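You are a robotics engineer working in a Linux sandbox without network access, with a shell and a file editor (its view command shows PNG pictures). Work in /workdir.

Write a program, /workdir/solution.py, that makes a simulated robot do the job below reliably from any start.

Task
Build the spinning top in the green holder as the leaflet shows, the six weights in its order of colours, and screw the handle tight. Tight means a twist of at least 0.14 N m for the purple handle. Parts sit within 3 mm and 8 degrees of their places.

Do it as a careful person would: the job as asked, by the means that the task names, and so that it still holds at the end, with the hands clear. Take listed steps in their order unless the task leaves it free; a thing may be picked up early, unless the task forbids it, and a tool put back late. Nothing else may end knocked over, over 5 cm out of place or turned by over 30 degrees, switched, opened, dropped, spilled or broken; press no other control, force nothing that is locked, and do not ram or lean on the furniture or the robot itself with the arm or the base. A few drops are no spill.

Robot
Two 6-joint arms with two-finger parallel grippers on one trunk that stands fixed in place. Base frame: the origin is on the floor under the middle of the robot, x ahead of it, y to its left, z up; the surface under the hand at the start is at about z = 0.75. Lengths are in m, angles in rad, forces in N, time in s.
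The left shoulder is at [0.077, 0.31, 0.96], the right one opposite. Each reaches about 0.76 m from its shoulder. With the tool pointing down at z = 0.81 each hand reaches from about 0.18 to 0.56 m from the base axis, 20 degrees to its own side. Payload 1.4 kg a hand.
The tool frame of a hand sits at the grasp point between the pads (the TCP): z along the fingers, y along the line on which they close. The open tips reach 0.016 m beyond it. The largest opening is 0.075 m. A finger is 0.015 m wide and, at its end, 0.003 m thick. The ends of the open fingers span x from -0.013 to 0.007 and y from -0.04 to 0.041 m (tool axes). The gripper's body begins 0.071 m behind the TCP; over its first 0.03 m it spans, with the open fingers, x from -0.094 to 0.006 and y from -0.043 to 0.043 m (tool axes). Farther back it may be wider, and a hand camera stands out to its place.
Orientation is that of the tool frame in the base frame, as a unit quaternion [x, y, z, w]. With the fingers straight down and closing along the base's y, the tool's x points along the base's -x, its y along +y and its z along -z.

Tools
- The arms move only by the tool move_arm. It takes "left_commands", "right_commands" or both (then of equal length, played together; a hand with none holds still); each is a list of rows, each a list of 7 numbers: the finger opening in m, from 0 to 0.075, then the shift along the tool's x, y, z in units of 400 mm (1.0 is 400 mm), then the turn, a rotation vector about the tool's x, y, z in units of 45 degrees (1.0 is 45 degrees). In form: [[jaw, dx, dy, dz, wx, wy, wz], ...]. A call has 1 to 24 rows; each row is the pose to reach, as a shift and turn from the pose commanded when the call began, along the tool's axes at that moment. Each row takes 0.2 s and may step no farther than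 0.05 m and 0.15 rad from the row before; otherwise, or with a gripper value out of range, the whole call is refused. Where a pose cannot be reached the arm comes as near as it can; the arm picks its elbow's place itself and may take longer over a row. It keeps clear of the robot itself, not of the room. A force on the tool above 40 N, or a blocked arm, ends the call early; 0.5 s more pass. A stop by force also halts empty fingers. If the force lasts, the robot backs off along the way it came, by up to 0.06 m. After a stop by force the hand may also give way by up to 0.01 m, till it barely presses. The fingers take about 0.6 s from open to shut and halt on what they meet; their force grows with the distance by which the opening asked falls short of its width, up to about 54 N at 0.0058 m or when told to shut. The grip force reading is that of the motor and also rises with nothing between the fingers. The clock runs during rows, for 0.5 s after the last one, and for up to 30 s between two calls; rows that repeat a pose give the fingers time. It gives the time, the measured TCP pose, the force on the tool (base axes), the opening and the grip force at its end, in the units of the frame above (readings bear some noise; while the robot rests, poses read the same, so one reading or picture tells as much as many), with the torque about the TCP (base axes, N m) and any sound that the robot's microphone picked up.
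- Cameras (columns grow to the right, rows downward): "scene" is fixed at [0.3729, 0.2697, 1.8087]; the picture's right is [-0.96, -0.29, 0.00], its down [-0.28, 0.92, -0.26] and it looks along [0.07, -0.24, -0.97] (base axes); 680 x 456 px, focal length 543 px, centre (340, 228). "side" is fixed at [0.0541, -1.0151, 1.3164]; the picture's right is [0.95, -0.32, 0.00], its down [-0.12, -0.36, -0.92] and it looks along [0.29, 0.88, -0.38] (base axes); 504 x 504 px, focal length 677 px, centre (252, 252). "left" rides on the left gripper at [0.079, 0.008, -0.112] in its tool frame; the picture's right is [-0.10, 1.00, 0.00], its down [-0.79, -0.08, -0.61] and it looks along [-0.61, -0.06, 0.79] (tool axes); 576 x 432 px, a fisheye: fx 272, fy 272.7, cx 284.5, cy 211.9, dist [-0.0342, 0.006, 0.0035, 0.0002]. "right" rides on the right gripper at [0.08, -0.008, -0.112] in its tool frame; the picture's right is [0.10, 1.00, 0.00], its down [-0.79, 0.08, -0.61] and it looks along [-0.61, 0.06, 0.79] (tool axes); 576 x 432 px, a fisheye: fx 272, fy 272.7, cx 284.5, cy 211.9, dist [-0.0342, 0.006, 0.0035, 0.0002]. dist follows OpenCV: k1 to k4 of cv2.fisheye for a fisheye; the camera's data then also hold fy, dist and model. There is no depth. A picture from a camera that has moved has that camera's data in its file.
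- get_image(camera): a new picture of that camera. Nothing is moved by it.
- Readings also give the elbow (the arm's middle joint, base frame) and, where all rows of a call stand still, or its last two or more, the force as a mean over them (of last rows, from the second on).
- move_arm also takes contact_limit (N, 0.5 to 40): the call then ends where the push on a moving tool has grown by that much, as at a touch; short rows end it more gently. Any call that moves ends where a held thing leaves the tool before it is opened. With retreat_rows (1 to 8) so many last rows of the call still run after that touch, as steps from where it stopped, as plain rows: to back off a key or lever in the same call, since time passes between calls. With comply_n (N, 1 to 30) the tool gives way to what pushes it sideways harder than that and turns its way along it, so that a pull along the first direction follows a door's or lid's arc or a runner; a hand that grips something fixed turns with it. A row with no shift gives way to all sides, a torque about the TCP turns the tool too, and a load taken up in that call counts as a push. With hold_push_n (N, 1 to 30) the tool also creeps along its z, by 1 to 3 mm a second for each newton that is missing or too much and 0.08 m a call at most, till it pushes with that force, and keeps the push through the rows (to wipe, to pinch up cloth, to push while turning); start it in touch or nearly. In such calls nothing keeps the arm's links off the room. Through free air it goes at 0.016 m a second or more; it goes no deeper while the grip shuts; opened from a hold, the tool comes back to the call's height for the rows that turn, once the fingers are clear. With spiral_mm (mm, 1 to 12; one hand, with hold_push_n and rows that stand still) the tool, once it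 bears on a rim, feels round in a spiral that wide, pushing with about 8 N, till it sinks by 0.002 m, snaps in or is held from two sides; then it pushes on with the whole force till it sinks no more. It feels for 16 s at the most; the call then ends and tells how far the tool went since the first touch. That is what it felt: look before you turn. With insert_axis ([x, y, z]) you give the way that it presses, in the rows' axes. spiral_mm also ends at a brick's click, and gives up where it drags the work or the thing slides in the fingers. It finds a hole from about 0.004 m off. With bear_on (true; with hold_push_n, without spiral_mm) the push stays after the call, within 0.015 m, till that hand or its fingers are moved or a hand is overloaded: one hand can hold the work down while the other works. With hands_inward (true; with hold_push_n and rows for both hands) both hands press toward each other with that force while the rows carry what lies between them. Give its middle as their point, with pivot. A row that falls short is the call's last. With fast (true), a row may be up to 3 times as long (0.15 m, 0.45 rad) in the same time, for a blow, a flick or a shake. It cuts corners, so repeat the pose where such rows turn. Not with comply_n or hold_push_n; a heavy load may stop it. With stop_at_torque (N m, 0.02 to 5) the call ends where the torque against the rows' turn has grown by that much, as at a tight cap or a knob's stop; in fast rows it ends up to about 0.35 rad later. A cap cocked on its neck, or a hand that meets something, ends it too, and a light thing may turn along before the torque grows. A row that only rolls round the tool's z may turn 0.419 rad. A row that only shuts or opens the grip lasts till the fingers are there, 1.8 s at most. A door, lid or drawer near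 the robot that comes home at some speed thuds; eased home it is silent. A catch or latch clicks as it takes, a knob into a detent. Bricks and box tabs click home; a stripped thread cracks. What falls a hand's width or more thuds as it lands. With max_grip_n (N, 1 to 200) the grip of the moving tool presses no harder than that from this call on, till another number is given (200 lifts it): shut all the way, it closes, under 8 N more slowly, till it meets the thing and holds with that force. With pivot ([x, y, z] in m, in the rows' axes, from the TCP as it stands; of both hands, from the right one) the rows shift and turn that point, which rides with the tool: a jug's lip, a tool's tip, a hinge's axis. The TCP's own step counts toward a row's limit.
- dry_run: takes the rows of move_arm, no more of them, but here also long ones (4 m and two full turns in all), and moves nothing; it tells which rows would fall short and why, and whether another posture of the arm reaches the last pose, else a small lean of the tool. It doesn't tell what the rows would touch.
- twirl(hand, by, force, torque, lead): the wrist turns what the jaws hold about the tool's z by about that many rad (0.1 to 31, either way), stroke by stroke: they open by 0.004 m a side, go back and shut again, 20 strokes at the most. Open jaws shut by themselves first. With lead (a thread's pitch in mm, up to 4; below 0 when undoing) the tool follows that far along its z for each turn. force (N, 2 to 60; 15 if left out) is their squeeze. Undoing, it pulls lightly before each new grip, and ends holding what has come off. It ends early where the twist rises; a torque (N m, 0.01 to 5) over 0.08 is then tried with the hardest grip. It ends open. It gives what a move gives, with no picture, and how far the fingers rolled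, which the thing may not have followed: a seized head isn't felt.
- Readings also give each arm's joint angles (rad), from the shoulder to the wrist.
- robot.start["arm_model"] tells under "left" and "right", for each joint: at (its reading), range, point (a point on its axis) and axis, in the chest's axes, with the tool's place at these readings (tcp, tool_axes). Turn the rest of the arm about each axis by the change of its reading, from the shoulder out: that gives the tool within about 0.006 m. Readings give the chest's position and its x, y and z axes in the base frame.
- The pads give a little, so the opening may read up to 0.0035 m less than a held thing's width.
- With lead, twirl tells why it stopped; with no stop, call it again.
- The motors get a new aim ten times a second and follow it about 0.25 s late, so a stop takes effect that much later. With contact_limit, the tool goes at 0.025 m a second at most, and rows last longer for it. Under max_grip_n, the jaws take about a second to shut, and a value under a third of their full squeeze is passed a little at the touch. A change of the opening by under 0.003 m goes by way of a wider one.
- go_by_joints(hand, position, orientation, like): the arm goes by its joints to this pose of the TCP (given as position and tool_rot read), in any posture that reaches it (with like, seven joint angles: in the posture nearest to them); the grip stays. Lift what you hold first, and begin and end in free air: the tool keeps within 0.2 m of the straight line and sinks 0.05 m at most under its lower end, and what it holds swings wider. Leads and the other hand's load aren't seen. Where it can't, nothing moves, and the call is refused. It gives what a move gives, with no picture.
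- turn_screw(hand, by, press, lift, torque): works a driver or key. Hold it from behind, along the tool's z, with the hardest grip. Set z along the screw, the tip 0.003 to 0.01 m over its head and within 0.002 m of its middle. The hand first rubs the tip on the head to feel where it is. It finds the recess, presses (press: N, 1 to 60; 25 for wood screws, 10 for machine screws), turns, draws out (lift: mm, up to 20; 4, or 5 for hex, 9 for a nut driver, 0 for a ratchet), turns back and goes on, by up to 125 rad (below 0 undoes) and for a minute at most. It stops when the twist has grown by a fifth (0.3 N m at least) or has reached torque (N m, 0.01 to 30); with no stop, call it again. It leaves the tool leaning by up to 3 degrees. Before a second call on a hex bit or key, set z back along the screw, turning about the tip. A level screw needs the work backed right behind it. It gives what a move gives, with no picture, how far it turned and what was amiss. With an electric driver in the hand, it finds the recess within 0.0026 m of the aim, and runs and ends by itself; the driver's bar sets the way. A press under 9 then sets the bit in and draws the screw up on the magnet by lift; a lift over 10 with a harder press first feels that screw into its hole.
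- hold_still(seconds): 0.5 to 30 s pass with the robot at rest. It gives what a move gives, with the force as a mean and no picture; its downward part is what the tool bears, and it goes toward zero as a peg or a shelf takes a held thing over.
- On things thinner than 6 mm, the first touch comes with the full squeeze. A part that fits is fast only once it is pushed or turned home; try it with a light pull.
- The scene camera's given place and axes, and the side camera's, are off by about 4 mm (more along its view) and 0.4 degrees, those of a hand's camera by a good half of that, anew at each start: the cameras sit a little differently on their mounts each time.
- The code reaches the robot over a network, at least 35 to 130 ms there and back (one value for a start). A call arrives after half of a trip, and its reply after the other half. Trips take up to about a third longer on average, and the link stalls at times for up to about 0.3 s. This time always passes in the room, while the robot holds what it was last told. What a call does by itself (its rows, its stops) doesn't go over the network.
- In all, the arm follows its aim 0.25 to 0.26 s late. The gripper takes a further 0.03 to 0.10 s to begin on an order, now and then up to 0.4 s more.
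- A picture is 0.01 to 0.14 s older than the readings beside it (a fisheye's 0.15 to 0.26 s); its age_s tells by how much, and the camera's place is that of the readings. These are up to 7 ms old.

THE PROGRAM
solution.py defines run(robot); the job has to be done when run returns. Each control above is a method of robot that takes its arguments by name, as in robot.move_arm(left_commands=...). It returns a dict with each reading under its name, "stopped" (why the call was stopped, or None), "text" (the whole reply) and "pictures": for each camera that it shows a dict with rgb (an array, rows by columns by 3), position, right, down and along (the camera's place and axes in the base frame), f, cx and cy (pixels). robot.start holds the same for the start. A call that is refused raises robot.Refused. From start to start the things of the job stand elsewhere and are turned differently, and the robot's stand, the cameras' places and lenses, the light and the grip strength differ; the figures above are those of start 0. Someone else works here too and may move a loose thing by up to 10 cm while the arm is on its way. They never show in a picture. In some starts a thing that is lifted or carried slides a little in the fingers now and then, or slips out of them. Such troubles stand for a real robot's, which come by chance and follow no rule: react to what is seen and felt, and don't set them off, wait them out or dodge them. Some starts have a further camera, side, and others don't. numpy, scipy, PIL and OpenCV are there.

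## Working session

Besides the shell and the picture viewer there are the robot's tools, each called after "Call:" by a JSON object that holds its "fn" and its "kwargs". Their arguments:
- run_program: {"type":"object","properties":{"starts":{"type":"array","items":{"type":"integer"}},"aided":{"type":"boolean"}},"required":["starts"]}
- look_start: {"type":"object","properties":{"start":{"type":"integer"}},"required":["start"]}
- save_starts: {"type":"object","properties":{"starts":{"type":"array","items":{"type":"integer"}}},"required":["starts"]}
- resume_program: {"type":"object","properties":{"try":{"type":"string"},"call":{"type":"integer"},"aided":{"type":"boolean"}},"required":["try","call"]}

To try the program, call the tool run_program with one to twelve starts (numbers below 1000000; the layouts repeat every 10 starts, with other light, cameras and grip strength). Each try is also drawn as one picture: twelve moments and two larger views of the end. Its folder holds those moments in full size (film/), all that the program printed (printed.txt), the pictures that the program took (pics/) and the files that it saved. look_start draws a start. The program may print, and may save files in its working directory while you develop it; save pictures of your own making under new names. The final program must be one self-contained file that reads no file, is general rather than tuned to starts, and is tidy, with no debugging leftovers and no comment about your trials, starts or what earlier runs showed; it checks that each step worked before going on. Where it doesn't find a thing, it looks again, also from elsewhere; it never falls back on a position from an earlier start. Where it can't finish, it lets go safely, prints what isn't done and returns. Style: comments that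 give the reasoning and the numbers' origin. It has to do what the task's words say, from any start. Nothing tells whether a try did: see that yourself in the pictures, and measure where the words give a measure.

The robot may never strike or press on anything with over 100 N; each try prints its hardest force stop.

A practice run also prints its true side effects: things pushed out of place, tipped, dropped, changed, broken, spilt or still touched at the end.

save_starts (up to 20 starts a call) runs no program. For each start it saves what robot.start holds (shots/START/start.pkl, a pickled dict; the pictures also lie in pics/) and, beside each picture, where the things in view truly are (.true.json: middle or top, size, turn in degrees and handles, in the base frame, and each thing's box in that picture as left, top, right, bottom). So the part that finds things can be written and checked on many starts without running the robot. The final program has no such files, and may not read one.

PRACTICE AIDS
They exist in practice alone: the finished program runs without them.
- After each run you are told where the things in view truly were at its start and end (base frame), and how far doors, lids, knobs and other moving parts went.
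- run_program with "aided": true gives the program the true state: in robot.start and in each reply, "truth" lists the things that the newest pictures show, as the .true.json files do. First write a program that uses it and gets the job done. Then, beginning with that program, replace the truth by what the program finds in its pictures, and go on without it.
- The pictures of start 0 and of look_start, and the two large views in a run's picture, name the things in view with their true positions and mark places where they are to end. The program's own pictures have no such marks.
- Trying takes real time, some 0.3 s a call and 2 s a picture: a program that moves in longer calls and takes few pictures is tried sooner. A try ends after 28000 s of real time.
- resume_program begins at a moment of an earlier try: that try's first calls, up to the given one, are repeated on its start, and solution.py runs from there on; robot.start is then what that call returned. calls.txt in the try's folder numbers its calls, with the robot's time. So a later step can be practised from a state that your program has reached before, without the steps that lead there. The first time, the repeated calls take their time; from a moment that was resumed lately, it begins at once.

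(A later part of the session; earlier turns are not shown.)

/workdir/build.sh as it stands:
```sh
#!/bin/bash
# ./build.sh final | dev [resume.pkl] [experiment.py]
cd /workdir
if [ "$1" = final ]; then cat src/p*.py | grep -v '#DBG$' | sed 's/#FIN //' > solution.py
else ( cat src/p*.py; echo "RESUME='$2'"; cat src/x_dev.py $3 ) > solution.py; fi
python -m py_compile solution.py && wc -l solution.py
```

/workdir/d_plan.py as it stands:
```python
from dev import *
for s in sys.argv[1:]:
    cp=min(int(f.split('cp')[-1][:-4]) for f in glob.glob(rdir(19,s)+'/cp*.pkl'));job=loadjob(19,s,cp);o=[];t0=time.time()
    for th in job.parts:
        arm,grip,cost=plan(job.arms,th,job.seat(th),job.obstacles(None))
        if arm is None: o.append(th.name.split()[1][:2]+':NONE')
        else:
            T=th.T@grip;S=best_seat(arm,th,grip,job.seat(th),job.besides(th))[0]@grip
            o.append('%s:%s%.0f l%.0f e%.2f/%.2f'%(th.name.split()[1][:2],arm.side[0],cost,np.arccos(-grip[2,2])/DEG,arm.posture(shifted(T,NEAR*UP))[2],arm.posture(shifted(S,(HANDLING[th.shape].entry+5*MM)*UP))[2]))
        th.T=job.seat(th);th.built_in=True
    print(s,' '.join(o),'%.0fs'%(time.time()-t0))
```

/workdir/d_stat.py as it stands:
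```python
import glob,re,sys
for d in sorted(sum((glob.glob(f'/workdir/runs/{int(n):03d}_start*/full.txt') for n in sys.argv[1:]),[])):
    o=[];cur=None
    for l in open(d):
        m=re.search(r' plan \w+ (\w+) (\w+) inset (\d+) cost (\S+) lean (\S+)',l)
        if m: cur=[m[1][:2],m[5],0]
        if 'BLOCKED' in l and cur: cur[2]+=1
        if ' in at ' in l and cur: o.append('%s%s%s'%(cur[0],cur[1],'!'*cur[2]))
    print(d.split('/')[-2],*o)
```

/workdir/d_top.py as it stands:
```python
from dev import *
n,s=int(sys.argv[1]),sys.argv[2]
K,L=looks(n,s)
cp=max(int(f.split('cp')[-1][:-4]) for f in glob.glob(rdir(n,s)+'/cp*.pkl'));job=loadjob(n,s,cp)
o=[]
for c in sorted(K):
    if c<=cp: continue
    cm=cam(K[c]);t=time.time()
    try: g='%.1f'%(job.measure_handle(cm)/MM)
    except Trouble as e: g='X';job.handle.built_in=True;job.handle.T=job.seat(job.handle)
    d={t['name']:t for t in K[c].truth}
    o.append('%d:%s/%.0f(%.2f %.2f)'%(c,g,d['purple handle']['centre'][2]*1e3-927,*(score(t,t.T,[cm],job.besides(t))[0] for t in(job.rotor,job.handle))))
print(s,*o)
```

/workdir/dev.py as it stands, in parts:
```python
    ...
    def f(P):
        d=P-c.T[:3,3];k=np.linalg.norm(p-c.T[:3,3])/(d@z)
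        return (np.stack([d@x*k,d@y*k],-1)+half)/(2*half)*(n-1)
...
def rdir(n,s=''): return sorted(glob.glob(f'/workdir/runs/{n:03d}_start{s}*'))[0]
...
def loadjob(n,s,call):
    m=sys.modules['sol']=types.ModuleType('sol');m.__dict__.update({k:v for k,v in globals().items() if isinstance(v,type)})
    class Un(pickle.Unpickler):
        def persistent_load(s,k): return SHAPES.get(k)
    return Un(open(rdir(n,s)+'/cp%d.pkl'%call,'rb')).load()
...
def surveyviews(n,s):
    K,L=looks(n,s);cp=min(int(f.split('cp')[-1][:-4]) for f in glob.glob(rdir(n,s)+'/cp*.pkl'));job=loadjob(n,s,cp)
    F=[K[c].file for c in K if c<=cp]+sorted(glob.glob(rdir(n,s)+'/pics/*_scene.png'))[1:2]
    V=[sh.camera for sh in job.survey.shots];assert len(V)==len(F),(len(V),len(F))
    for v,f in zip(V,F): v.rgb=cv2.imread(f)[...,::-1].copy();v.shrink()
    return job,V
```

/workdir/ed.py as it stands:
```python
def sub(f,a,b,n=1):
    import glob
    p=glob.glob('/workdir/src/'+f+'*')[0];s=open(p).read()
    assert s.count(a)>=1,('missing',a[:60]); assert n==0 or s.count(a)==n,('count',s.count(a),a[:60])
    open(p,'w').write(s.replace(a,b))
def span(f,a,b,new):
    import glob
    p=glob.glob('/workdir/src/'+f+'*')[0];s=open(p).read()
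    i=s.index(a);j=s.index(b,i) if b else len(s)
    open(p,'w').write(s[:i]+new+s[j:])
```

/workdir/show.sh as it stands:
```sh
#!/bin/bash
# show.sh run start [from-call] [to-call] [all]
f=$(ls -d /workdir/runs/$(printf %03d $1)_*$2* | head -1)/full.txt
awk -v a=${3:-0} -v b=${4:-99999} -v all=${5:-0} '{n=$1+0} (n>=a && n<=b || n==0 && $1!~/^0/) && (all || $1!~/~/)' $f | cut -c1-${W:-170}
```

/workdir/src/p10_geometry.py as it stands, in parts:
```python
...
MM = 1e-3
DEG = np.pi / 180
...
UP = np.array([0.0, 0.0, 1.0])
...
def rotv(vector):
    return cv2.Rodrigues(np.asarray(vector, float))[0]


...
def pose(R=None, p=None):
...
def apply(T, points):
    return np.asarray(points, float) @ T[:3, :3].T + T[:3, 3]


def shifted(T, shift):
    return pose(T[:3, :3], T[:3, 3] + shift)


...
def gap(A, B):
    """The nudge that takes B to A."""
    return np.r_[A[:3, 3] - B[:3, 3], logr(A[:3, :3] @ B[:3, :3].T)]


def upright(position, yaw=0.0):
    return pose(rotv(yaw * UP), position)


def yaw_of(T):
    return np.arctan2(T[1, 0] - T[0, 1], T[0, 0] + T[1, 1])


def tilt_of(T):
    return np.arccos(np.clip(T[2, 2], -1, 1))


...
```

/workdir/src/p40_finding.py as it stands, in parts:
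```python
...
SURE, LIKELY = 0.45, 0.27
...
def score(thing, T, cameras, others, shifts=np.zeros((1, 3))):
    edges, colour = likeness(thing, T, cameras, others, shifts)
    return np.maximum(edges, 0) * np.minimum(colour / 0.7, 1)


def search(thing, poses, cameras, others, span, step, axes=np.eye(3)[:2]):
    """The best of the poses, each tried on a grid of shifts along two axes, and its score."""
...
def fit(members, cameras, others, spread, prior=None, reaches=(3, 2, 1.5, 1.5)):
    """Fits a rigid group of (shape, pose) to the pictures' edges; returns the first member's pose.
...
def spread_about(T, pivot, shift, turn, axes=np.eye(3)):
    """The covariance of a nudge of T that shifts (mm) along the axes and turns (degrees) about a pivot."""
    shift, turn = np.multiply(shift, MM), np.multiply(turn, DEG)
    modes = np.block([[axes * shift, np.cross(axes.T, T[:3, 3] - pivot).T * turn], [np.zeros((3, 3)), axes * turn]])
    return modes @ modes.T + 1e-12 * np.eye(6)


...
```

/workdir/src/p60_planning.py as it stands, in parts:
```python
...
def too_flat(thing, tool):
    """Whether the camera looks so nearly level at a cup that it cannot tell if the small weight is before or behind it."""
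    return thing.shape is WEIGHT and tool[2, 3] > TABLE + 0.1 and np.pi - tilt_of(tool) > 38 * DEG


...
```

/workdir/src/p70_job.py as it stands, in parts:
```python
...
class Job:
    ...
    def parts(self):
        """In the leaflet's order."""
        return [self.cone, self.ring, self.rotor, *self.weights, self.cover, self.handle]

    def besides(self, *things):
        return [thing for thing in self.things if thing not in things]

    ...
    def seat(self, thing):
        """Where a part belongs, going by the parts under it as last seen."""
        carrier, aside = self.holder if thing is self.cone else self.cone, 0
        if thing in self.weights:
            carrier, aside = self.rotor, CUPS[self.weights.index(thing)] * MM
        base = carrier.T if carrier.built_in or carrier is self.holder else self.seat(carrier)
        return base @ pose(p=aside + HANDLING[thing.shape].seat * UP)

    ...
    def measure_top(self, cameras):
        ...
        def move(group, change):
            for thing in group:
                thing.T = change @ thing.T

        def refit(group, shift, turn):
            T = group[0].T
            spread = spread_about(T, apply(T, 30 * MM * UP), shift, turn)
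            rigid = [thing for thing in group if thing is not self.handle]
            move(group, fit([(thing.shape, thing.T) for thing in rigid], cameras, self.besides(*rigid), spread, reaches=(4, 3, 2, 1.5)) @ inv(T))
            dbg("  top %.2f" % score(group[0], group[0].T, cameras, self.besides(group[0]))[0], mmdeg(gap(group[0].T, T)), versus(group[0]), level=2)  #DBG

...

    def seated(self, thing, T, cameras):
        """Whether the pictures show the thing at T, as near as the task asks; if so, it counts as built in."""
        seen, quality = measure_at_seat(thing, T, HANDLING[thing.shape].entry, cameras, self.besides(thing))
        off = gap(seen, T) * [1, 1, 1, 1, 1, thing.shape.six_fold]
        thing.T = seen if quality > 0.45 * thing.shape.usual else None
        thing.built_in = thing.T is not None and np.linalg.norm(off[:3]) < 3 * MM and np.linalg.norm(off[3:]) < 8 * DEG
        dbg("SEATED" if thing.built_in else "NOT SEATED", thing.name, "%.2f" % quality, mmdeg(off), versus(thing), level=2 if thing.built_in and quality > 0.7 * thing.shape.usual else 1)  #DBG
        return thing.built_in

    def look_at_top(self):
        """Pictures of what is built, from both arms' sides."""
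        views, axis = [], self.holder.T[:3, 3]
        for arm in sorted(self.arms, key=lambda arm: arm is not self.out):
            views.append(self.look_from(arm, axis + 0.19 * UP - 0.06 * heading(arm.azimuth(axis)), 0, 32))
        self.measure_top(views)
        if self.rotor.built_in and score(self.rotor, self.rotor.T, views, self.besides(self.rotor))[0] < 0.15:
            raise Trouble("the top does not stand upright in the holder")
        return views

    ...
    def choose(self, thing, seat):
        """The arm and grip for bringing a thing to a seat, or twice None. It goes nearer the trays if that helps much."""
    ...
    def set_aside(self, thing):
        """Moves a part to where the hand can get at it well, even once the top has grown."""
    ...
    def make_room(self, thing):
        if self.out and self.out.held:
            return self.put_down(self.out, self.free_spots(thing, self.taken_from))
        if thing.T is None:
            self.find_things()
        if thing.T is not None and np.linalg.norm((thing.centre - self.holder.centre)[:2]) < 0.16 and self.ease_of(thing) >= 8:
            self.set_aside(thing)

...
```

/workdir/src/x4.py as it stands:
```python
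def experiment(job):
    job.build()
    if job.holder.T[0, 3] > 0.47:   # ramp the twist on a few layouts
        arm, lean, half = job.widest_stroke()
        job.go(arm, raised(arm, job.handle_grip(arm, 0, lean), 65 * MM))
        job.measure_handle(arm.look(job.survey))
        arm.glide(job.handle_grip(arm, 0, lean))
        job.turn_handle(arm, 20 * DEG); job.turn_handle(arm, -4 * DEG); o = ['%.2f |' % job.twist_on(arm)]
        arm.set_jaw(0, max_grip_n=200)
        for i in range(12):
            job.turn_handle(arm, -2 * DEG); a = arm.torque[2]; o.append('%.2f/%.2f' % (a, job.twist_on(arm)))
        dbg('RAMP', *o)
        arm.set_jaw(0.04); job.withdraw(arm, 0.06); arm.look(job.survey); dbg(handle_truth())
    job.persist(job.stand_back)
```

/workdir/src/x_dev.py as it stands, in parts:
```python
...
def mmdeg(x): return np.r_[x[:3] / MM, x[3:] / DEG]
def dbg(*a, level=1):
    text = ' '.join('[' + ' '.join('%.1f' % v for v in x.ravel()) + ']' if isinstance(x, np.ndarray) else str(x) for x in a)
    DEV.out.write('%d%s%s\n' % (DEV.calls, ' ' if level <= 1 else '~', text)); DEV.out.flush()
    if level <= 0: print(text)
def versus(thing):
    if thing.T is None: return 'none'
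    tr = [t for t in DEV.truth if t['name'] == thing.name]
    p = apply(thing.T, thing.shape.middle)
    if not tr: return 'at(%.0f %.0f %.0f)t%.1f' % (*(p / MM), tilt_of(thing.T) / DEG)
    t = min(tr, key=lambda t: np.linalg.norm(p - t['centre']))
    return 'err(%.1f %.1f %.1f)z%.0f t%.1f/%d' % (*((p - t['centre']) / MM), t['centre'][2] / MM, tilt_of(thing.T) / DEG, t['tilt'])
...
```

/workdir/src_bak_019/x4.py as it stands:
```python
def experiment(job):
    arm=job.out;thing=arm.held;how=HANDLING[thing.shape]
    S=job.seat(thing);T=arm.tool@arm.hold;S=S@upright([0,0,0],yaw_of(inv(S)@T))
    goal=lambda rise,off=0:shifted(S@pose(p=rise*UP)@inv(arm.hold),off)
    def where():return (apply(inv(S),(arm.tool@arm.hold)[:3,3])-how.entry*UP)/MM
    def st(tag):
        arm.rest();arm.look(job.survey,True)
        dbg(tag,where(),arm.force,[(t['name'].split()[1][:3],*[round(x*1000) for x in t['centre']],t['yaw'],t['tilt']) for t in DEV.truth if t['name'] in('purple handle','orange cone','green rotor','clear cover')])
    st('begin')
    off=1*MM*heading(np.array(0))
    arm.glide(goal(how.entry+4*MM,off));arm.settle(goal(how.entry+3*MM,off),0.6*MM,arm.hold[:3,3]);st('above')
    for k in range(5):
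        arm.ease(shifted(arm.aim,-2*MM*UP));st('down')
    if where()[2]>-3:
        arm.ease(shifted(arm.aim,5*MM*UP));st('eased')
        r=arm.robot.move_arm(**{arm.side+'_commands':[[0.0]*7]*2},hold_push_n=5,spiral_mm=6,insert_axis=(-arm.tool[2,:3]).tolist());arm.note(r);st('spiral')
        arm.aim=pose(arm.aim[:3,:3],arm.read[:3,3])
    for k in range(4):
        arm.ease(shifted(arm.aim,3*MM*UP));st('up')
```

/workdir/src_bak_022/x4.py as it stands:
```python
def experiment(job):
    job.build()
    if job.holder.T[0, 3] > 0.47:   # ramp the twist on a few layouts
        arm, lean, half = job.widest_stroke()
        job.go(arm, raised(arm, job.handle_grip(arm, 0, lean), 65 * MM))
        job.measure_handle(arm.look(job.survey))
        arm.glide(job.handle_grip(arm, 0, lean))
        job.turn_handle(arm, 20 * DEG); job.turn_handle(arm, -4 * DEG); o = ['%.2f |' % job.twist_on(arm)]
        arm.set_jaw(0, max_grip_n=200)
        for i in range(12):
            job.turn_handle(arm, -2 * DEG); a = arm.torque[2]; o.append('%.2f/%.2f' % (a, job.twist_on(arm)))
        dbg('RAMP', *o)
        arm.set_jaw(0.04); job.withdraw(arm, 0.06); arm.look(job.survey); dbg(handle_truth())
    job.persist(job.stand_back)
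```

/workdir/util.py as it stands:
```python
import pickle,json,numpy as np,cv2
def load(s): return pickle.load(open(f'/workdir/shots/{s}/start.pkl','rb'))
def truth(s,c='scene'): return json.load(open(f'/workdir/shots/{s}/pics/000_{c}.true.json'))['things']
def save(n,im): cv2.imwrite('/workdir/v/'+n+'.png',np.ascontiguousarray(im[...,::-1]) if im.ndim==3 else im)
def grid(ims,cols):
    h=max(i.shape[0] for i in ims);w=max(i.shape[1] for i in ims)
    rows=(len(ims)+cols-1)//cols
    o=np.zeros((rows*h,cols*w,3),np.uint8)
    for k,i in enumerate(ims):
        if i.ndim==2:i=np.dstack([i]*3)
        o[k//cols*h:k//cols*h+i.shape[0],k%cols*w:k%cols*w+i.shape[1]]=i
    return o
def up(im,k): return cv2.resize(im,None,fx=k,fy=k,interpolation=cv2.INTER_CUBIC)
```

```bash
cd /workdir && python - <<'E'
from ed import *
span('p70','''        def refit(group, shift, turn):''','''    def seated(''','''        def refit(group, shift, turn, guides=None):
            guides = guides or group
            T, spread = guides[0].T, spread_about(guides[0].T, apply(group[0].T, 30 * MM * UP), shift, turn)
            move(group, fit([(thing.shape, thing.T) for thing in guides], cameras, self.besides(*guides), spread, reaches=(4, 3, 2, 1.5)) @ inv(T))
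            dbg("  top %.2f" % score(guides[0], guides[0].T, cameras, self.besides(guides[0]))[0], mmdeg(gap(guides[0].T, T)), versus(guides[0]), level=2)  #DBG

        if not self.cone.built_in:
            return refit([self.holder], [0.7, 0.7, 0], [0, 0, 1.5])
        for thing in built[1:]:  # Each part has next to no play on the one under it, so errors must not add up.
            own = inv(self.seat(thing)) @ thing.T
            thing.T = self.seat(thing) @ upright(own[2, 3] * (thing is self.handle) * UP, yaw_of(own))
        widest = self.cover if self.handle.built_in else self.rotor if on_rotor else self.cone
        others = self.besides(widest)
        as_it_was = search(widest, [widest.T], cameras, others, 1 * MM, 0.5 * MM)[1]
        # Screwing can twist the cone off its socket's flats, and then it sits 5 mm higher.
        rises = np.array([0, 5 * MM]) - (self.cone.T - self.seat(self.cone))[2, 3] if self.handle.built_in else [0]
        T, rocked = search(widest, [shifted(widest.T, rise * UP) for rise in rises], cameras, others, 6 * MM, 0.5 * MM)
        if rocked > max(1.25 * as_it_was, LIKELY):
            socket, way = apply(self.cone.T, 30 * MM * UP), (T - widest.T)[:3, 3]
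            lever = max(widest.T[2, 3] - socket[2], 70 * MM)
            dbg("  rocked %.2f %.2f" % (as_it_was, rocked), way / MM)  #DBG
            move(built, pose(rotv(np.cross(UP, way) / lever), socket + way * UP) @ pose(p=-socket))
        # Only the cover looks the same however the top is turned.
        refit(built, [0.5, 0.5, 0.3], [1, 1, 1.5], [self.cover] if self.handle.built_in else built)
        if on_rotor and not self.handle.built_in:
            refit(on_rotor, [0.3, 0.3, 0.1], [0.5, 0.5, 1.5])
            refit([self.cone, self.ring], 0.1, [0.2, 0.2, 1])

''')
sub('p70','''        if self.rotor.built_in and score(self.rotor, self.rotor.T, views, self.besides(self.rotor))[0] < 0.15:''','''        uppermost = self.cover if self.cover.built_in else self.rotor
        if uppermost.built_in and score(uppermost, uppermost.T, views, self.besides(uppermost))[0] < 0.15:''')
sub('p70','''widest = self.cover if self.handle.built_in else''','''widest = self.cover if self.cover.built_in else''')
E
sed -i 's/in(job.rotor,job.handle)/in(job.cover,)/; s/(%.2f %.2f)/(%.2f)/' d_top.py
python d_top.py 22 42 | cut -c1-1800; for s in 41 46; do python d_top.py 22 $s | cut -c1-700; done;  for s in 34 37; do python d_top.py 21 $s | cut -c1-700; done
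```

```text
  rocked 0.03 0.32 [-1.5  0.5  4.7]
  rocked 0.33 0.50 [2.  2.5 0.2]
  rocked 0.31 0.47 [-1.  -3.5  0.1]
  rocked 0.03 0.29 [ 1.5  4.  -4.6]
  rocked 0.35 0.52 [-1.  -2.  -0.2]
42 429:7.8/7(0.65) 433:8.2/7(0.49) 440:7.6/7(0.46) 451:7.2/6(0.48) 458:6.7/6(0.50) 466:6.3/5(0.50) 473:5.7/5(0.46) 481:5.4/4(0.51) 489:4.9/4(0.49) 495:4.5/3(0.51) 502:3.9/3(0.50) 513:3.3/2(0.47) 520:3.0/2(0.49) 532:2.5/2(0.49) 544:2.3/1(0.51) 558:1.8/1(0.52) 573:1.2/0(0.45) 586:0.8/0(0.53) 599:6.3/4(0.30) 603:5.3/4(0.63) 607:5.4/4(0.52) 611:5.1/4(0.71) 615:5.5/4(0.49) 629:X/4(0.16) 633:5.0/4(0.62) 637:5.2/4(0.58) 641:4.7/4(0.71) 645:5.2/4(0.49) 657:0.8/0(0.35) 661:0.8/0(0.63) 665:0.6/0(0.50) 669:0.7/0(0.70) 672:0.7/0(0.62) 676:1.2/0(0.55) 680:0.8/0(0.70) 683:0.8/0(0.63) 687:1.1/0(0.58) 691:0.8/0(0.70) 695:0.7/0(0.36) 716:0.7/0(0.47) 720:0.6/0(0.60) 724:1.3/0(0.60) 728:0.6/0(0.70) 732:0.7/0(0.51) 736:0.6/0(0.60) 740:0.7/0(0.63) 744:0.6/0(0.70)
  rocked 0.18 0.54 [-1.5  2.5  4.4]
  rocked 0.10 0.46 [ 1.5 -2.  -5.8]
41 467:8.3/7(0.26) 471:8.1/7(0.46) 479:7.7/7(0.45) 486:7.4/6(0.43) 494:6.8/6(0.49) 501:6.6/5(0.45) 510:5.9/5(0.54) 519:5.5/4(0.54) 526:5.0/4(0.47) 534:4.6/3(0.47) 542:4.2/3(0.52) 548:3.8/2(0.48) 555:3.1/2(0.46) 568:2.6/2(0.48) 581:2.3/1(0.47) 594:2.2/1(0.50) 607:1.8/0(0.43) 623:1.3/0(0.46) 638:6.1/5(0.65) 645:1.2/0(0.47) 657:0.8/0(0.25)
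  rocked 0.42 0.64 [0.  1.  5.2]
  rocked 0.14 0.66 [ 0.  -2.5 -5.2]
46 383:6.9/7(0.67) 387:7.5/7(0.64) 395:7.2/7(0.65) 404:6.7/6(0.64) 411:6.2/6(0.65) 417:5.8/5(0.64) 424:5.3/5(0.64) 434:4.9/4(0.64) 441:4.5/4(0.64) 449:4.0/3(0.66) 457:3.6/3(0.66) 465:3.1/2(0.67) 472:2.7/2(0.68) 479:2.4/2(0.66) 492:1.9/1(0.67) 505:1.4/1(0.68) 517:0.9/0(0.70) 529:0.4/0(0.68) 542:5.7/5(0.67) 550:0.7/0(0.70) 562:-0.3/0(0.73)
34 386:7.5/7(0.52) 390:7.9/7(0.59) 398:7.4/7(0.59) 405:7.1/6(0.58) 413:6.5/6(0.59) 421:6.0/5(0.57) 432:5.6/5(0.59) 444:5.2/4(0.59) 452:4.8/4(0.56) 460:4.2/3(0.55) 470:3.8/3(0.60) 478:3.5/3(0.58) 488:2.9/2(0.59) 498:2.5/2(0.58) 508:2.0/1(0.58) 516:1.6/1(0.58) 524:1.3/0(0.59) 531:0.6/0(0.61) 553:0.3/0(0.65)
  rocked 0.38 0.65 [-1.  -2.5  0.1]
37 378:7.6/7(0.68) 382:7.9/7(0.63) 390:7.5/7(0.64) 398:7.2/6(0.63) 407:6.9/6(0.62) 416:6.3/5(0.64) 424:5.7/5(0.63) 433:5.3/4(0.63) 442:4.9/4(0.64) 451:4.4/3(0.64) 459:3.9/3(0.66) 468:3.5/3(0.67) 476:3.1/2(0.67) 485:2.7/2(0.66) 493:2.1/1(0.68) 500:1.6/1(0.68) 508:1.1/0(0.68) 516:0.8/0(0.67) 525:0.7/0(0.70) 545:0.6/0(0.75)
```

```bash
cd /workdir && ./build.sh dev "" src/x4.py && timeout 500 python d_plan.py 25 28 2>&1 | cut -c1-200 | tail -30
```

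```text
2058 solution.py
Traceback (most recent call last):
  File "/workdir/d_plan.py", line 5, in <module>
    arm,grip,cost=plan(job.arms,th,job.seat(th),job.obstacles(None))
                  ~~~~^^^^^^^^^^^^^^^^^^^^^^^^^^^^^^^^^^^^^^^^^^^^^^
  File "/workdir/src/p60_planning.py", line 255, in plan
    cost += strain(arm, T, jaw, others, 1 * MM) + 6 * too_flat(thing, seat @ grip)
            ~~~~~~^^^^^^^^^^^^^^^^^^^^^^^^^^^^^
  File "/workdir/src/p60_planning.py", line 201, in strain
    least = room(placed(T, hand_balls(jaw)), things, least_need)
  File "/workdir/src/p60_planning.py", line 42, in room
    free[near] = np.minimum(free[near], thing.shape.distance(own[near]))
                                        ~~~~~~~~~~~~~~~~~~~~^^^^^^^^^^^
  File "/workdir/src/p60_planning.py", line 81, in distance
    for away, height in self.blocks:
                        ^^^^^^^^^^^
AttributeError: 'Clutter' object has no attribute 'blocks'
```

```bash
cd /workdir && cat > d_plan.py <<'E'
from dev import *
n=int(sys.argv[1])
for s in sys.argv[2:]:
    job=loadjob(n,s,min(int(f.split('cp')[-1][:-4]) for f in glob.glob(rdir(n,s)+'/cp*.pkl')));o=[]
    def take(arm,th,grip): job._th=th;o.append('[aside %s l%.0f'%(arm.side[0],180-tilt_of(th.T@grip)/DEG))
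    def put(arm,spots): job._th.T=spots[0];o.append('to %.0f %.0f]'%tuple(spots[0][:2,3]/MM))
    job.take=take;job.put_down=put
    import dev;dev.dbg=lambda *a,**k:None
    t=time.time()
    for th in job.parts[1:]: job.make_room(th)
    for th in job.parts:
        arm,grip=job.choose(th,job.seat(th))
        if arm is None or too_flat(th,job.seat(th)@grip): job.set_aside(th);arm,grip=job.choose(th,job.seat(th))
        o.append('%s-%s%.0f'%(th.name.split()[1][:3],arm.side[0],180-tilt_of(job.seat(th)@grip)/DEG));th.T=job.seat(th);th.built_in=True;job.out=arm
    print(s,*o,'%.0fs'%(time.time()-t))
E
python d_plan.py 22 41 42 44 45 46 48 2>&1 | cut -c1-300 | tail; python d_plan.py 21 30 34 37 2>&1 | cut -c1-300 | tail
```

```text
41 con-l53 rin-l30 rot-l30 wei-r24 wei-l35 wei-r24 wei-r24 wei-r24 wei-r35 cov-r40 han-r24 7s
42 [aside r l30 to 465 -295] con-l48 rin-l30 rot-l35 wei-l30 wei-r35 wei-r24 wei-r24 wei-r24 wei-r35 cov-r53 han-r30 8s
44 con-l35 rin-l24 rot-l30 [aside l l44 to 465 230] wei-l24 wei-r35 wei-r24 wei-r24 wei-r35 wei-l17 cov-r30 han-r51 12s
45 con-l35 rin-r40 rot-l24 wei-l17 wei-l24 wei-r24 wei-r24 wei-r24 [aside r l55 to 450 -160] wei-l35 cov-l40 han-l24 16s
46 con-l44 rin-l24 rot-l24 wei-l24 wei-r35 [aside r l48 to 585 -55] wei-r30 wei-r30 wei-l24 wei-l24 cov-l30 han-r44 9s
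48 [aside l l24 to 435 -100] con-l51 rin-l10 rot-l24 wei-l17 wei-r30 wei-l10 wei-r24 wei-r24 [aside l l48 to 525 215] wei-l24 cov-l24 han-l24 4s
30 [aside l l24 to 465 290] con-l40 rin-l24 rot-l30 wei-l17 wei-l24 wei-r24 wei-r24 wei-r24 wei-l0 cov-r24 han-r40 4s
34 con-l35 rin-l17 rot-l30 wei-l24 wei-r35 wei-r24 [aside r l44 to 420 -115] wei-r24 wei-r35 wei-l17 cov-r30 han-r51 11s
37 con-l35 rin-l24 rot-l35 wei-l17 wei-l24 wei-r24 wei-r24 [aside l l44 to 330 -40] wei-r24 wei-r24 cov-r24 han-l24 4s
```

Call:
{"fn": "run_program", "kwargs": {"starts": [50,51,52,54,55,57,58,59], "aided": true}}

```text
start 50: the program ran to its end; ended at 971 s after 639 calls; force stops 0; side effects: none; picture: runs/023_start50/film.png
truly, at the start (base frame, m): orange cone middle [0.336, 0.206, 0.777], turned 6.0 degrees; white ring middle [0.459, 0.189, 0.758], turned 34.0 degrees; green rotor middle [0.622, 0.147, 0.766], turned -138.0 degrees; red weight middle [0.402, -0.022, 0.761], turned -84.0 degrees; yellow weight middle [0.414, -0.099, 0.761], turned -86.0 degrees; blue weight middle [0.513, 0.12, 0.761], turned 87.0 degrees; red weight middle [0.422, -0.239, 0.761], turned -169.0 degrees; yellow weight middle [0.297, 0.023, 0.761], turned -41.0 degrees; blue weight middle [0.317, -0.16, 0.761], turned 176.0 degrees; clear cover middle [0.573, -0.059, 0.758], turned -89.0 degrees; purple handle middle [0.354, -0.002, 0.778], turned 58.0 degrees; brown cone middle [0.6, -0.211, 0.772], turned -10.0 degrees; brown cone middle [0.597, -0.359, 0.772], turned 174.0 degrees
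truly, at the end (base frame, m): orange cone middle [0.45, 0.05, 0.834], turned 29.0 degrees; white ring middle [0.45, 0.05, 0.847], turned 29.0 degrees; green rotor middle [0.45, 0.05, 0.865], turned -152.0 degrees; red weight middle [0.485, 0.068, 0.87], turned -80.0 degrees; yellow weight middle [0.449, 0.01, 0.87], turned -80.0 degrees; blue weight middle [0.484, 0.028, 0.87], turned 102.0 degrees; red weight middle [0.416, 0.032, 0.87], turned -138.0 degrees; yellow weight middle [0.452, 0.09, 0.87], turned -23.0 degrees; blue weight middle [0.416, 0.071, 0.87], turned -168.0 degrees; clear cover middle [0.45, 0.05, 0.89], turned -75.0 degrees; purple handle middle [0.45, 0.05, 0.927], turned 61.0 degrees; glue bottle middle [0.57, -0.5, 0.804], turned -80.0 degrees; cone holder middle [0.555, -0.61, 0.776], turned -90.0 degrees; brown cone middle [0.597, -0.359, 0.772], turned 174.0 degrees; brown cone middle [0.6, -0.211, 0.772], turned -10.0 degrees
calls 639 t 971.3 cpu 88 tight True

start 51: the program ran to its end; ended at 934 s after 596 calls; force stops 0; side effects: none; picture: runs/023_start51/film.png
truly, at the start (base frame, m): orange cone middle [0.336, 0.106, 0.777], turned 6.0 degrees; white ring middle [0.467, 0.073, 0.758], turned 66.0 degrees; green rotor middle [0.597, 0.154, 0.766], turned 75.0 degrees; red weight middle [0.42, -0.156, 0.761], turned 106.0 degrees; yellow weight middle [0.568, -0.176, 0.761], turned 71.0 degrees; blue weight middle [0.436, -0.313, 0.761], turned -129.0 degrees; red weight middle [0.462, -0.209, 0.761], turned -166.0 degrees; yellow weight middle [0.56, -0.012, 0.761], turned -71.0 degrees; blue weight middle [0.411, -0.215, 0.761], turned 85.0 degrees; clear cover middle [0.665, -0.059, 0.758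], turned 107.0 degrees; purple handle middle [0.362, -0.151, 0.778], turned -11.0 degrees; glue bottle middle [0.57, -0.6, 0.804], turned -80.0 degrees; brown cone middle [0.597, -0.459, 0.772], turned 174.0 degrees; brown cone middle [0.6, -0.311, 0.772], turned -10.0 degrees; cone holder middle [0.555, -0.71, 0.776], turned -90.0 degrees
truly, at the end (base frame, m): orange cone middle [0.45, -0.05, 0.834], turned 28.0 degrees; white ring middle [0.45, -0.05, 0.847], turned 28.0 degrees; green rotor middle [0.45, -0.05, 0.865], turned 28.0 degrees; red weight middle [0.415, -0.069, 0.87], turned 73.0 degrees; yellow weight middle [0.451, -0.011, 0.87], turned 111.0 degrees; blue weight middle [0.417, -0.029, 0.87], turned -93.0 degrees; red weight middle [0.485, -0.032, 0.87], turned -169.0 degrees; yellow weight middle [0.448, -0.09, 0.87], turned -23.0 degrees; blue weight middle [0.483, -0.072, 0.87], turned 78.0 degrees; clear cover middle [0.45, -0.05, 0.89], turned 115.0 degrees; purple handle middle [0.45, -0.05, 0.927], turned -31.0 degrees; brown cone middle [0.597, -0.459, 0.772], turned 174.0 degrees; glue bottle middle [0.57, -0.6, 0.804], turned -80.0 degrees; brown cone middle [0.6, -0.311, 0.772], turned -10.0 degrees; cone holder middle [0.555, -0.71, 0.776], turned -90.0 degrees
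calls 596 t 933.8 cpu 91 tight True

start 52: the program ran to its end; ended at 1039 s after 664 calls; force stops 0; side effects: none; picture: runs/023_start52/film.png
truly, at the start (base frame, m): orange cone middle [0.386, 0.156, 0.777], turned 6.0 degrees; white ring middle [0.489, 0.216, 0.758], turned -67.0 degrees; green rotor middle [0.63, 0.156, 0.766], turned 143.0 degrees; red weight middle [0.385, -0.131, 0.761], turned 7.0 degrees; yellow weight middle [0.464, -0.198, 0.761], turned 13.0 degrees; blue weight middle [0.319, 0.026, 0.761], turned 153.0 degrees; red weight middle [0.417, -0.221, 0.761], turned -106.0 degrees; yellow weight middle [0.577, -0.139, 0.761], turned -82.0 degrees; blue weight middle [0.36, -0.23, 0.761], turned 94.0 degrees; clear cover middle [0.676, -0.035, 0.758], turned -82.0 degrees; purple handle middle [0.56, -0.062, 0.778], turned 119.0 degrees; brown cone middle [0.65, -0.261, 0.772], turned -10.0 degrees; brown cone middle [0.647, -0.409, 0.772], turned 174.0 degrees
truly, at the end (base frame, m): orange cone middle [0.501, -0.001, 0.839], turned 8.0 degrees; white ring middle [0.501, -0.002, 0.852], turned -112.0 degrees; green rotor middle [0.501, -0.002, 0.871], turned 128.0 degrees; red weight middle [0.516, 0.034, 0.876], turned 8.0 degrees; yellow weight middle [0.477, 0.029, 0.877], turned 15.0 degrees; blue weight middle [0.541, 0.003, 0.875], turned 128.0 degrees; red weight middle [0.486, -0.04, 0.874], turned -111.0 degrees; yellow weight middle [0.526, -0.033, 0.874], turned -72.0 degrees; blue weight middle [0.462, -0.008, 0.876], turned 92.0 degrees; clear cover middle [0.502, -0.003, 0.895], turned -103.0 degrees; purple handle middle [0.503, -0.004, 0.932], turned 84.0 degrees; glue bottle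 middle [0.62, -0.55, 0.804], turned -80.0 degrees; brown cone middle [0.647, -0.409, 0.772], turned 174.0 degrees; cone holder middle [0.605, -0.66, 0.776], turned -90.0 degrees
calls 664 t 1038.5 cpu 89 tight True

start 54: the program ran to its end; ended at 1107 s after 698 calls; force stops 0; side effects: none; picture: runs/023_start54/film.png
truly, at the start (base frame, m): orange cone middle [0.336, 0.206, 0.777], turned 6.0 degrees; white ring middle [0.466, 0.166, 0.758], turned -68.0 degrees; green rotor middle [0.624, 0.175, 0.766], turned 38.0 degrees; red weight middle [0.293, -0.075, 0.761], turned 22.0 degrees; yellow weight middle [0.476, -0.182, 0.761], turned -30.0 degrees; blue weight middle [0.629, 0.022, 0.761], turned -95.0 degrees; red weight middle [0.339, -0.115, 0.761], turned 51.0 degrees; yellow weight middle [0.454, -0.056, 0.761], turned -119.0 degrees; blue weight middle [0.429, -0.115, 0.761], turned -37.0 degrees; clear cover middle [0.583, -0.07, 0.758], turned 4.0 degrees; purple handle middle [0.403, -0.018, 0.778], turned 18.0 degrees; brown cone middle [0.6, -0.211, 0.772], turned -10.0 degrees; brown cone middle [0.597, -0.359, 0.772], turned 174.0 degrees
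truly, at the end (base frame, m): orange cone middle [0.45, 0.05, 0.834], turned 29.0 degrees; white ring middle [0.45, 0.05, 0.847], turned -91.0 degrees; green rotor middle [0.449, 0.05, 0.865], turned 29.0 degrees; red weight middle [0.485, 0.068, 0.87], turned 71.0 degrees; yellow weight middle [0.449, 0.01, 0.87], turned -9.0 degrees; blue weight middle [0.484, 0.029, 0.87], turned -62.0 degrees; red weight middle [0.415, 0.031, 0.87], turned 59.0 degrees; yellow weight middle [0.451, 0.09, 0.87], turned 151.0 degrees; blue weight middle [0.416, 0.071, 0.87], turned -19.0 degrees; clear cover middle [0.449, 0.05, 0.89], turned 42.0 degrees; purple handle middle [0.45, 0.05, 0.927], turned 3.0 degrees; glue bottle middle [0.57, -0.5, 0.804], turned -80.0 degrees; cone holder middle [0.555, -0.61, 0.776], turned -90.0 degrees; brown cone middle [0.597, -0.359, 0.772], turned 174.0 degrees; brown cone middle [0.6, -0.211, 0.772], turned -10.0 degrees
calls 698 t 1106.5 cpu 115 tight True

start 55: the program ran to its end; ended at 956 s after 612 calls; force stops 0; side effects: none; picture: runs/023_start55/film.png
truly, at the start (base frame, m): orange cone middle [0.336, 0.206, 0.777], turned 6.0 degrees; white ring middle [0.43, -0.052, 0.758], turned -22.0 degrees; green rotor middle [0.562, 0.244, 0.766], turned -119.0 degrees; red weight middle [0.502, -0.158, 0.761], turned 84.0 degrees; yellow weight middle [0.316, -0.154, 0.761], turned -54.0 degrees; blue weight middle [0.335, 0.007, 0.761], turned 8.0 degrees; red weight middle [0.683, -0.079, 0.761], turned 55.0 degrees; yellow weight middle [0.535, 0.121, 0.761], turned 65.0 degrees; blue weight middle [0.349, -0.238, 0.761], turned 154.0 degrees; clear cover middle [0.626, 0.068, 0.758],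 turned -93.0 degrees; purple handle middle [0.284, 0.076, 0.778], turned 25.0 degrees; brown cone middle [0.6, -0.211, 0.772], turned -10.0 degrees; brown cone middle [0.597, -0.359, 0.772], turned 174.0 degrees
truly, at the end (base frame, m): orange cone middle [0.45, 0.05, 0.834], turned 28.0 degrees; white ring middle [0.45, 0.05, 0.847], turned -32.0 degrees; green rotor middle [0.45, 0.05, 0.865], turned -152.0 degrees; red weight middle [0.415, 0.031, 0.87], turned 107.0 degrees; yellow weight middle [0.451, 0.09, 0.87], turned -23.0 degrees; blue weight middle [0.484, 0.029, 0.87], turned 8.0 degrees; red weight middle [0.485, 0.07, 0.87], turned 53.0 degrees; yellow weight middle [0.448, 0.01, 0.87], turned 51.0 degrees; blue weight middle [0.416, 0.071, 0.87], turned -175.0 degrees; clear cover middle [0.45, 0.051, 0.89], turned -98.0 degrees; purple handle middle [0.45, 0.051, 0.927], turned 35.0 degrees; glue bottle middle [0.57, -0.5, 0.804], turned -80.0 degrees; cone holder middle [0.555, -0.61, 0.776], turned -90.0 degrees; brown cone middle [0.597, -0.359, 0.772], turned 174.0 degrees
calls 612 t 955.7 cpu 101 tight True

start 57: the program ran to its end; ended at 939 s after 609 calls; force stops 0; side effects: none; picture: runs/023_start57/film.png
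truly, at the start (base frame, m): orange cone middle [0.336, 0.206, 0.777], turned 6.0 degrees; white ring middle [0.446, 0.249, 0.758], turned 4.0 degrees; green rotor middle [0.62, 0.109, 0.766], turned -59.0 degrees; red weight middle [0.4, -0.108, 0.761], turned 3.0 degrees; yellow weight middle [0.466, -0.08, 0.761], turned -84.0 degrees; blue weight middle [0.437, -0.194, 0.761], turned -161.0 degrees; red weight middle [0.42, -0.242, 0.761], turned 84.0 degrees; yellow weight middle [0.354, 0.065, 0.761], turned -145.0 degrees; blue weight middle [0.351, -0.145, 0.761], turned 10.0 degrees; clear cover middle [0.58, -0.045, 0.758], turned -11.0 degrees; purple handle middle [0.505, 0.163, 0.778], turned -127.0 degrees; brown cone middle [0.6, -0.211, 0.772], turned -10.0 degrees; brown cone middle [0.597, -0.359, 0.772], turned 174.0 degrees
truly, at the end (base frame, m): orange cone middle [0.45, 0.05, 0.834], turned 28.0 degrees; white ring middle [0.45, 0.05, 0.847], turned -32.0 degrees; green rotor middle [0.45, 0.051, 0.865], turned -92.0 degrees; red weight middle [0.486, 0.07, 0.87], turned 44.0 degrees; yellow weight middle [0.448, 0.012, 0.87], turned -77.0 degrees; blue weight middle [0.417, 0.072, 0.87], turned -132.0 degrees; red weight middle [0.414, 0.033, 0.87], turned 116.0 degrees; yellow weight middle [0.452, 0.09, 0.87], turned -152.0 degrees; blue weight middle [0.483, 0.03, 0.87], turned 51.0 degrees; clear cover middle [0.45, 0.051, 0.89], turned 4.0 degrees; purple handle middle [0.45, 0.051, 0.927], turned -143.0 degrees; glue bottle middle [0.57, -0.5, 0.804], turned -80.0 degrees; cone holder middle [0.555, -0.61, 0.776], turned -90.0 degrees; brown cone middle [0.597, -0.359, 0.772], turned 174.0 degrees; brown cone middle [0.6,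 -0.211, 0.772], turned -10.0 degrees
calls 609 t 939.1 cpu 83 tight True

start 58: the program ran to its end; ended at 982 s after 649 calls; force stops 0; side effects: none; picture: runs/023_start58/film.png
truly, at the start (base frame, m): orange cone middle [0.233, 0.101, 0.777], turned 51.0 degrees; white ring middle [0.262, 0.253, 0.758], turned 38.0 degrees; green rotor middle [0.506, 0.256, 0.766], turned 128.0 degrees; red weight middle [0.453, -0.036, 0.761], turned 59.0 degrees; yellow weight middle [0.593, -0.113, 0.761], turned 114.0 degrees; blue weight middle [0.505, 0.02, 0.761], turned 87.0 degrees; red weight middle [0.712, 0.132, 0.761], turned -118.0 degrees; yellow weight middle [0.5, -0.108, 0.761], turned 126.0 degrees; blue weight middle [0.535, -0.147, 0.761], turned 153.0 degrees; clear cover middle [0.571, 0.102, 0.758], turned -46.0 degrees; purple handle middle [0.327, 0.001, 0.778], turned -72.0 degrees
truly, at the end (base frame, m): orange cone middle [0.424, 0.071, 0.834], turned 73.0 degrees; white ring middle [0.424, 0.071, 0.847], turned -47.0 degrees; green rotor middle [0.425, 0.071, 0.865], turned 73.0 degrees; red weight middle [0.387, 0.062, 0.87], turned 11.0 degrees; yellow weight middle [0.412, 0.033, 0.87], turned 135.0 degrees; blue weight middle [0.453, 0.042, 0.87], turned 103.0 degrees; red weight middle [0.464, 0.079, 0.87], turned -111.0 degrees; yellow weight middle [0.437, 0.109, 0.87], turned 131.0 degrees; blue weight middle [0.398, 0.101, 0.87], turned 163.0 degrees; clear cover middle [0.425, 0.071, 0.89], turned -52.0 degrees; purple handle middle [0.425, 0.071, 0.927], turned -50.0 degrees; olive crate middle [0.29, 0.615, 0.815], turned -48.0 degrees; leaflet middle [0.675, 0.393, 0.883], turned -41.0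 degrees
calls 649 t 981.7 cpu 84 tight True

start 59: the program ran to its end; ended at 878 s after 589 calls; force stops 0; side effects: none; picture: runs/023_start59/film.png
truly, at the start (base frame, m): orange cone middle [0.269, 0.066, 0.777], turned 51.0 degrees; white ring middle [0.359, -0.128, 0.758], turned -170.0 degrees; green rotor middle [0.399, 0.203, 0.766], turned -107.0 degrees; red weight middle [0.551, -0.099, 0.761], turned 52.0 degrees; yellow weight middle [0.478, -0.11, 0.761], turned -76.0 degrees; blue weight middle [0.539, -0.171, 0.761], turned -135.0 degrees; red weight middle [0.636, -0.08, 0.761], turned -144.0 degrees; yellow weight middle [0.528, 0.287, 0.761], turned 90.0 degrees; blue weight middle [0.58, -0.211, 0.761], turned -159.0 degrees; clear cover middle [0.608, 0.081, 0.758], turned 65.0 degrees; purple handle middle [0.505, 0.133, 0.778], turned -115.0 degrees; olive crate middle [0.325, 0.58, 0.815], turned -48.0 degrees
truly, at the end (base frame, m): orange cone middle [0.459, 0.036, 0.834], turned 135.0 degrees; white ring middle [0.459, 0.036, 0.847], turned -165.0 degrees; green rotor middle [0.459, 0.035, 0.865], turned -106.0 degrees; red weight middle [0.449, -0.004, 0.87], turned 65.0 degrees; yellow weight middle [0.432, 0.064, 0.87], turned -58.0 degrees; blue weight middle [0.498, 0.045, 0.87], turned -134.0 degrees; red weight middle [0.471, 0.074, 0.87], turned -124.0 degrees; yellow weight middle [0.487, 0.007, 0.87], turned 75.0 degrees; blue weight middle [0.421, 0.025, 0.87], turned -128.0 degrees; clear cover middle [0.459, 0.035, 0.89], turned 50.0 degrees; purple handle middle [0.459, 0.036, 0.927], turned -48.0 degrees; olive crate middle [0.325, 0.58, 0.815], turned -48.0 degrees
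calls 589 t 878.3 cpu 85 tight True
```

```bash
cd /workdir; python d_stat.py 23 | cut -c1-200; for s in 50 51 52 54 55 57 58 59; do echo == $s; W=170 ./show.sh 23 start$s | grep -v "leaflet\|calls" | head -14; done
```

```text
023_start50 co40 ri24 ro30 we24 we24 we24 we24 we24 we17 co24 ha40
023_start51 co53 ri30 ro30 we17 we35 we35 we24 we17! we24 co40 ha24
023_start52 co48 ri30 ro35 we30 we35 we24 we24 we24 we24 co53 ha30
023_start54 co35 ri17 ro30 we30 we24 we24 we24 we35 we17 co30 ha51!
023_start55 co35 ri40 ro24 we24 we17 we24 we24 we24 we35 co40 ha24
023_start57 co35 ri24 ro35 we24 we24 we24 we24 we24 we17 co24 ha24
023_start58 co51 ri10 ro24 we17 we30 we35 we24 we30 we17 co24 ha24
023_start59 co30 ri24 ro24 we30 we17 we24 we24 we30 we35! co30 ha44
== 50
42 ASIDE blue weight [514.2 118.9] [465.0 290.0]
169   on table 0.00 [-3.5 -4.1] 26
169 TROUBLE the blue weight is not where it was
313  plan red weight right inset 0 cost 12.4 lean 48 twist 24
313 ASIDE red weight [401.6 -22.6] [405.0 -115.0]
438    route 0.18 0.18 [0.04, 0.12] lack 0.3
629    tighten 0.10 + 0.11 [-2.8 -3.2 2.1]
631    tighten 0.10 + 0.19 [-1.5 -1.3 3.2]
633    tighten 0.10 + 0.29 [-3.3 -3.2 2.4]
== 51
172  plan yellow weight left inset 0 cost 5.5 lean 35 twist -24
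201    route 0.18 0.18 [0.04, 0.12] lack 0.1
289   BLOCKED yellow weight [1.1 0.2 5.0] [0.0 0.4 1.5]
356    route 0.18 0.18 [0.04, 0.12] lack 0.2
420   rocked 0.45 0.58 [2.0 0.0 -0.5]
590    tighten 0.10 + 0.34 [2.4 0.1 8.2]
== 52
42 ASIDE purple handle [565.5 -62.0] [480.0 -295.0]
622    tighten 0.10 + 0.49 [-1.1 -4.5 6.7]
659 RAMP 0.04 | 0.13/0.09 0.30/0.28 0.35/0.34 0.47/0.42 0.57/0.52 0.59/0.49 0.48/0.39 0.36/0.32 0.33/0.26 0.33/0.28 0.32/0.21 0.22/0.21
663 (0.932, 76.0)
== 54
140  plan blue weight right inset 0 cost 8.1 lean 44 twist 0
140 ASIDE blue weight [630.5 27.0] [615.0 35.0]
147   on table 0.00 [-4.0 -5.1] 11
147 TROUBLE the blue weight is not where it was
155 NOT SEATED blue weight 0.00 [-0.9 -0.9 0.2 -0.1 0.1 0.0] none
194  plan blue weight right inset 0 cost 9.5 lean 53 twist 0
194 ASIDE blue weight [693.2 -31.6] [465.0 -250.0]
211   in hand 0.39 [-0.8 0.9 -0.4 0.1 -0.0 -0.1] err(0.4 3.4 0.2)z789 t0.5/0 5
467   BLOCKED purple handle [5.5 1.4 13.8] [-1.2 -0.3 3.9]
577   rocked 0.34 0.52 [-2.5 0.5 0.0]
692    tighten 0.10 + 0.36 [-5.0 -4.7 1.4]
== 55
287  plan red weight right inset 0 cost 17.9 lean 55 twist -24
287  plan red weight right inset 10 cost 15.2 lean 55 twist -16
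287  plan red weight right inset 0 cost 7.0 lean 55 twist -24
287 ASIDE red weight [689.8 -78.3] [465.0 -160.0]
321   on table 0.00 [-11.3 -8.5] 11
321 TROUBLE the red weight is not where it was
606    tighten 0.10 + 0.50 [0.9 -3.7 7.9]
== 57
259  plan yellow weight left inset 0 cost 7.8 lean 44 twist 16
259 ASIDE yellow weight [354.2 67.3] [315.0 -10.0]
603    tighten 0.10 + 0.38 [1.3 -2.9 8.4]
== 58
42 ASIDE blue weight [507.2 18.0] [435.0 -100.0]
318  plan red weight left inset 0 cost 10.5 lean 48 twist -24
318 ASIDE red weight [714.0 130.6] [525.0 215.0]
387 SEATED red weight 0.32 [-0.6 -0.4 -0.0 0.2 -0.0 -0.0] err(1.5 -2.3 0.1)z870 t0.3/0
637    tighten 0.10 + 0.15 [-2.6 1.2 2.2]
639    tighten 0.10 + 0.21 [0.9 -3.1 7.2]
641    tighten 0.10 + 0.21 [-0.2 -1.2 6.8]
643    tighten 0.10 + 0.30 [-3.1 0.8 4.9]
== 59
310   BLOCKED red weight [0.4 0.2 4.5] [-0.5 0.0 1.9]
321 SEATED red weight 0.35 [0.1 -0.1 0.1 -0.1 0.0 0.0] err(-0.2 0.9 -0.1)z870 t0.4/0
583    tighten 0.10 + 0.28 [0.9 -2.6 5.9]
```

```bash
cd /workdir && for s in 52 51 54; do echo == $s; grep "stroke\|pushed\|tighten" runs/023_start$s/full.txt | tail -19 | cut -c1-80; done
```

```text
== 52
534~  stroke gap 3.2 (0.929, 86.0)
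537~   pushed [-10.6 5.5 2.8] 0.04
544~  stroke gap 2.7 (0.929, -45.0)
550~   tighten 0.10 + -0.07 [1.9 -4.8 5.1]
552~   pushed [-11.3 6.2 2.1] 0.01
557~  stroke gap 2.2 (0.928, -167.0)
563~   tighten 0.10 + -0.05 [0.3 -4.0 5.9]
565~   pushed [-7.4 4.1 0.8] 0.06
571~  stroke gap 1.9 (0.928, 67.0)
577~   tighten 0.10 + -0.05 [1.6 -4.4 6.7]
579~   pushed [-5.7 3.6 3.1] 0.01
588~  stroke gap 1.4 (0.927, -58.0)
594~   tighten 0.10 + -0.05 [0.8 -3.5 5.3]
596~   pushed [-3.6 3.6 3.9] 0.01
601~  stroke gap 1.0 (0.927, -183.0)
607~   tighten 0.10 + -0.07 [1.6 -3.6 5.9]
609~   pushed [-6.5 3.4 1.9] 0.11
616~  stroke gap 0.7 (0.927, 76.0)
622    tighten 0.10 + 0.49 [-1.1 -4.5 6.7]
== 51
507~  stroke gap 3.5 (0.929, -56.0)
510~   pushed [-3.9 -2.4 3.6] 0.04
516~  stroke gap 3.0 (0.929, -185.0)
522~   tighten 0.10 + -0.07 [-4.8 -3.0 3.9]
524~   pushed [-3.7 -2.1 4.5] 0.08
530~  stroke gap 2.6 (0.928, 48.0)
536~   tighten 0.10 + -0.08 [2.5 0.8 6.3]
538~   pushed [-5.7 -5.9 2.1] 0.06
544~  stroke gap 2.3 (0.928, -77.0)
550~   tighten 0.10 + -0.09 [2.1 0.8 5.9]
552~   pushed [-3.3 -2.8 2.1] 0.06
556~  stroke gap 1.6 (0.927, -204.0)
562~   tighten 0.10 + -0.10 [0.9 0.1 7.4]
564~   pushed [2.7 2.8 7.0] 0.08
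571~  stroke gap 1.2 (0.927, 31.0)
577~   tighten 0.10 + -0.05 [3.0 0.8 5.6]
579~   pushed [0.9 1.3 5.2] 0.18
584~  stroke gap 0.9 (0.927, -59.0)
590    tighten 0.10 + 0.34 [2.4 0.1 8.2]
== 54
604~   tighten 0.10 + -0.03 [3.7 1.0 5.8]
606~   pushed [-6.0 -6.0 1.5] 0.05
614~  stroke gap 2.4 (0.929, -172.0)
620~   tighten 0.10 + -0.07 [4.5 1.4 4.3]
622~   pushed [1.4 2.9 5.9] 0.03
628~  stroke gap 1.9 (0.928, 62.0)
634~   tighten 0.10 + -0.08 [4.3 1.2 5.7]
636~   pushed [-7.2 -9.0 0.9] 0.13
641~  stroke gap 1.6 (0.928, -64.0)
647~   tighten 0.10 + -0.09 [3.7 1.2 6.9]
649~   pushed [-2.0 0.2 5.3] 0.08
655~  stroke gap 1.3 (0.927, -192.0)
661~   tighten 0.10 + -0.07 [5.6 1.2 3.8]
663~   pushed [0.4 0.3 3.8] 0.10
672~  stroke gap 0.7 (0.927, 42.0)
678~   tighten 0.10 + -0.12 [-4.9 -2.2 3.6]
680~   pushed [-4.1 -7.5 0.6] 0.10
686~  stroke gap 0.6 (0.927, -25.0)
692    tighten 0.10 + 0.36 [-5.0 -4.7 1.4]
```

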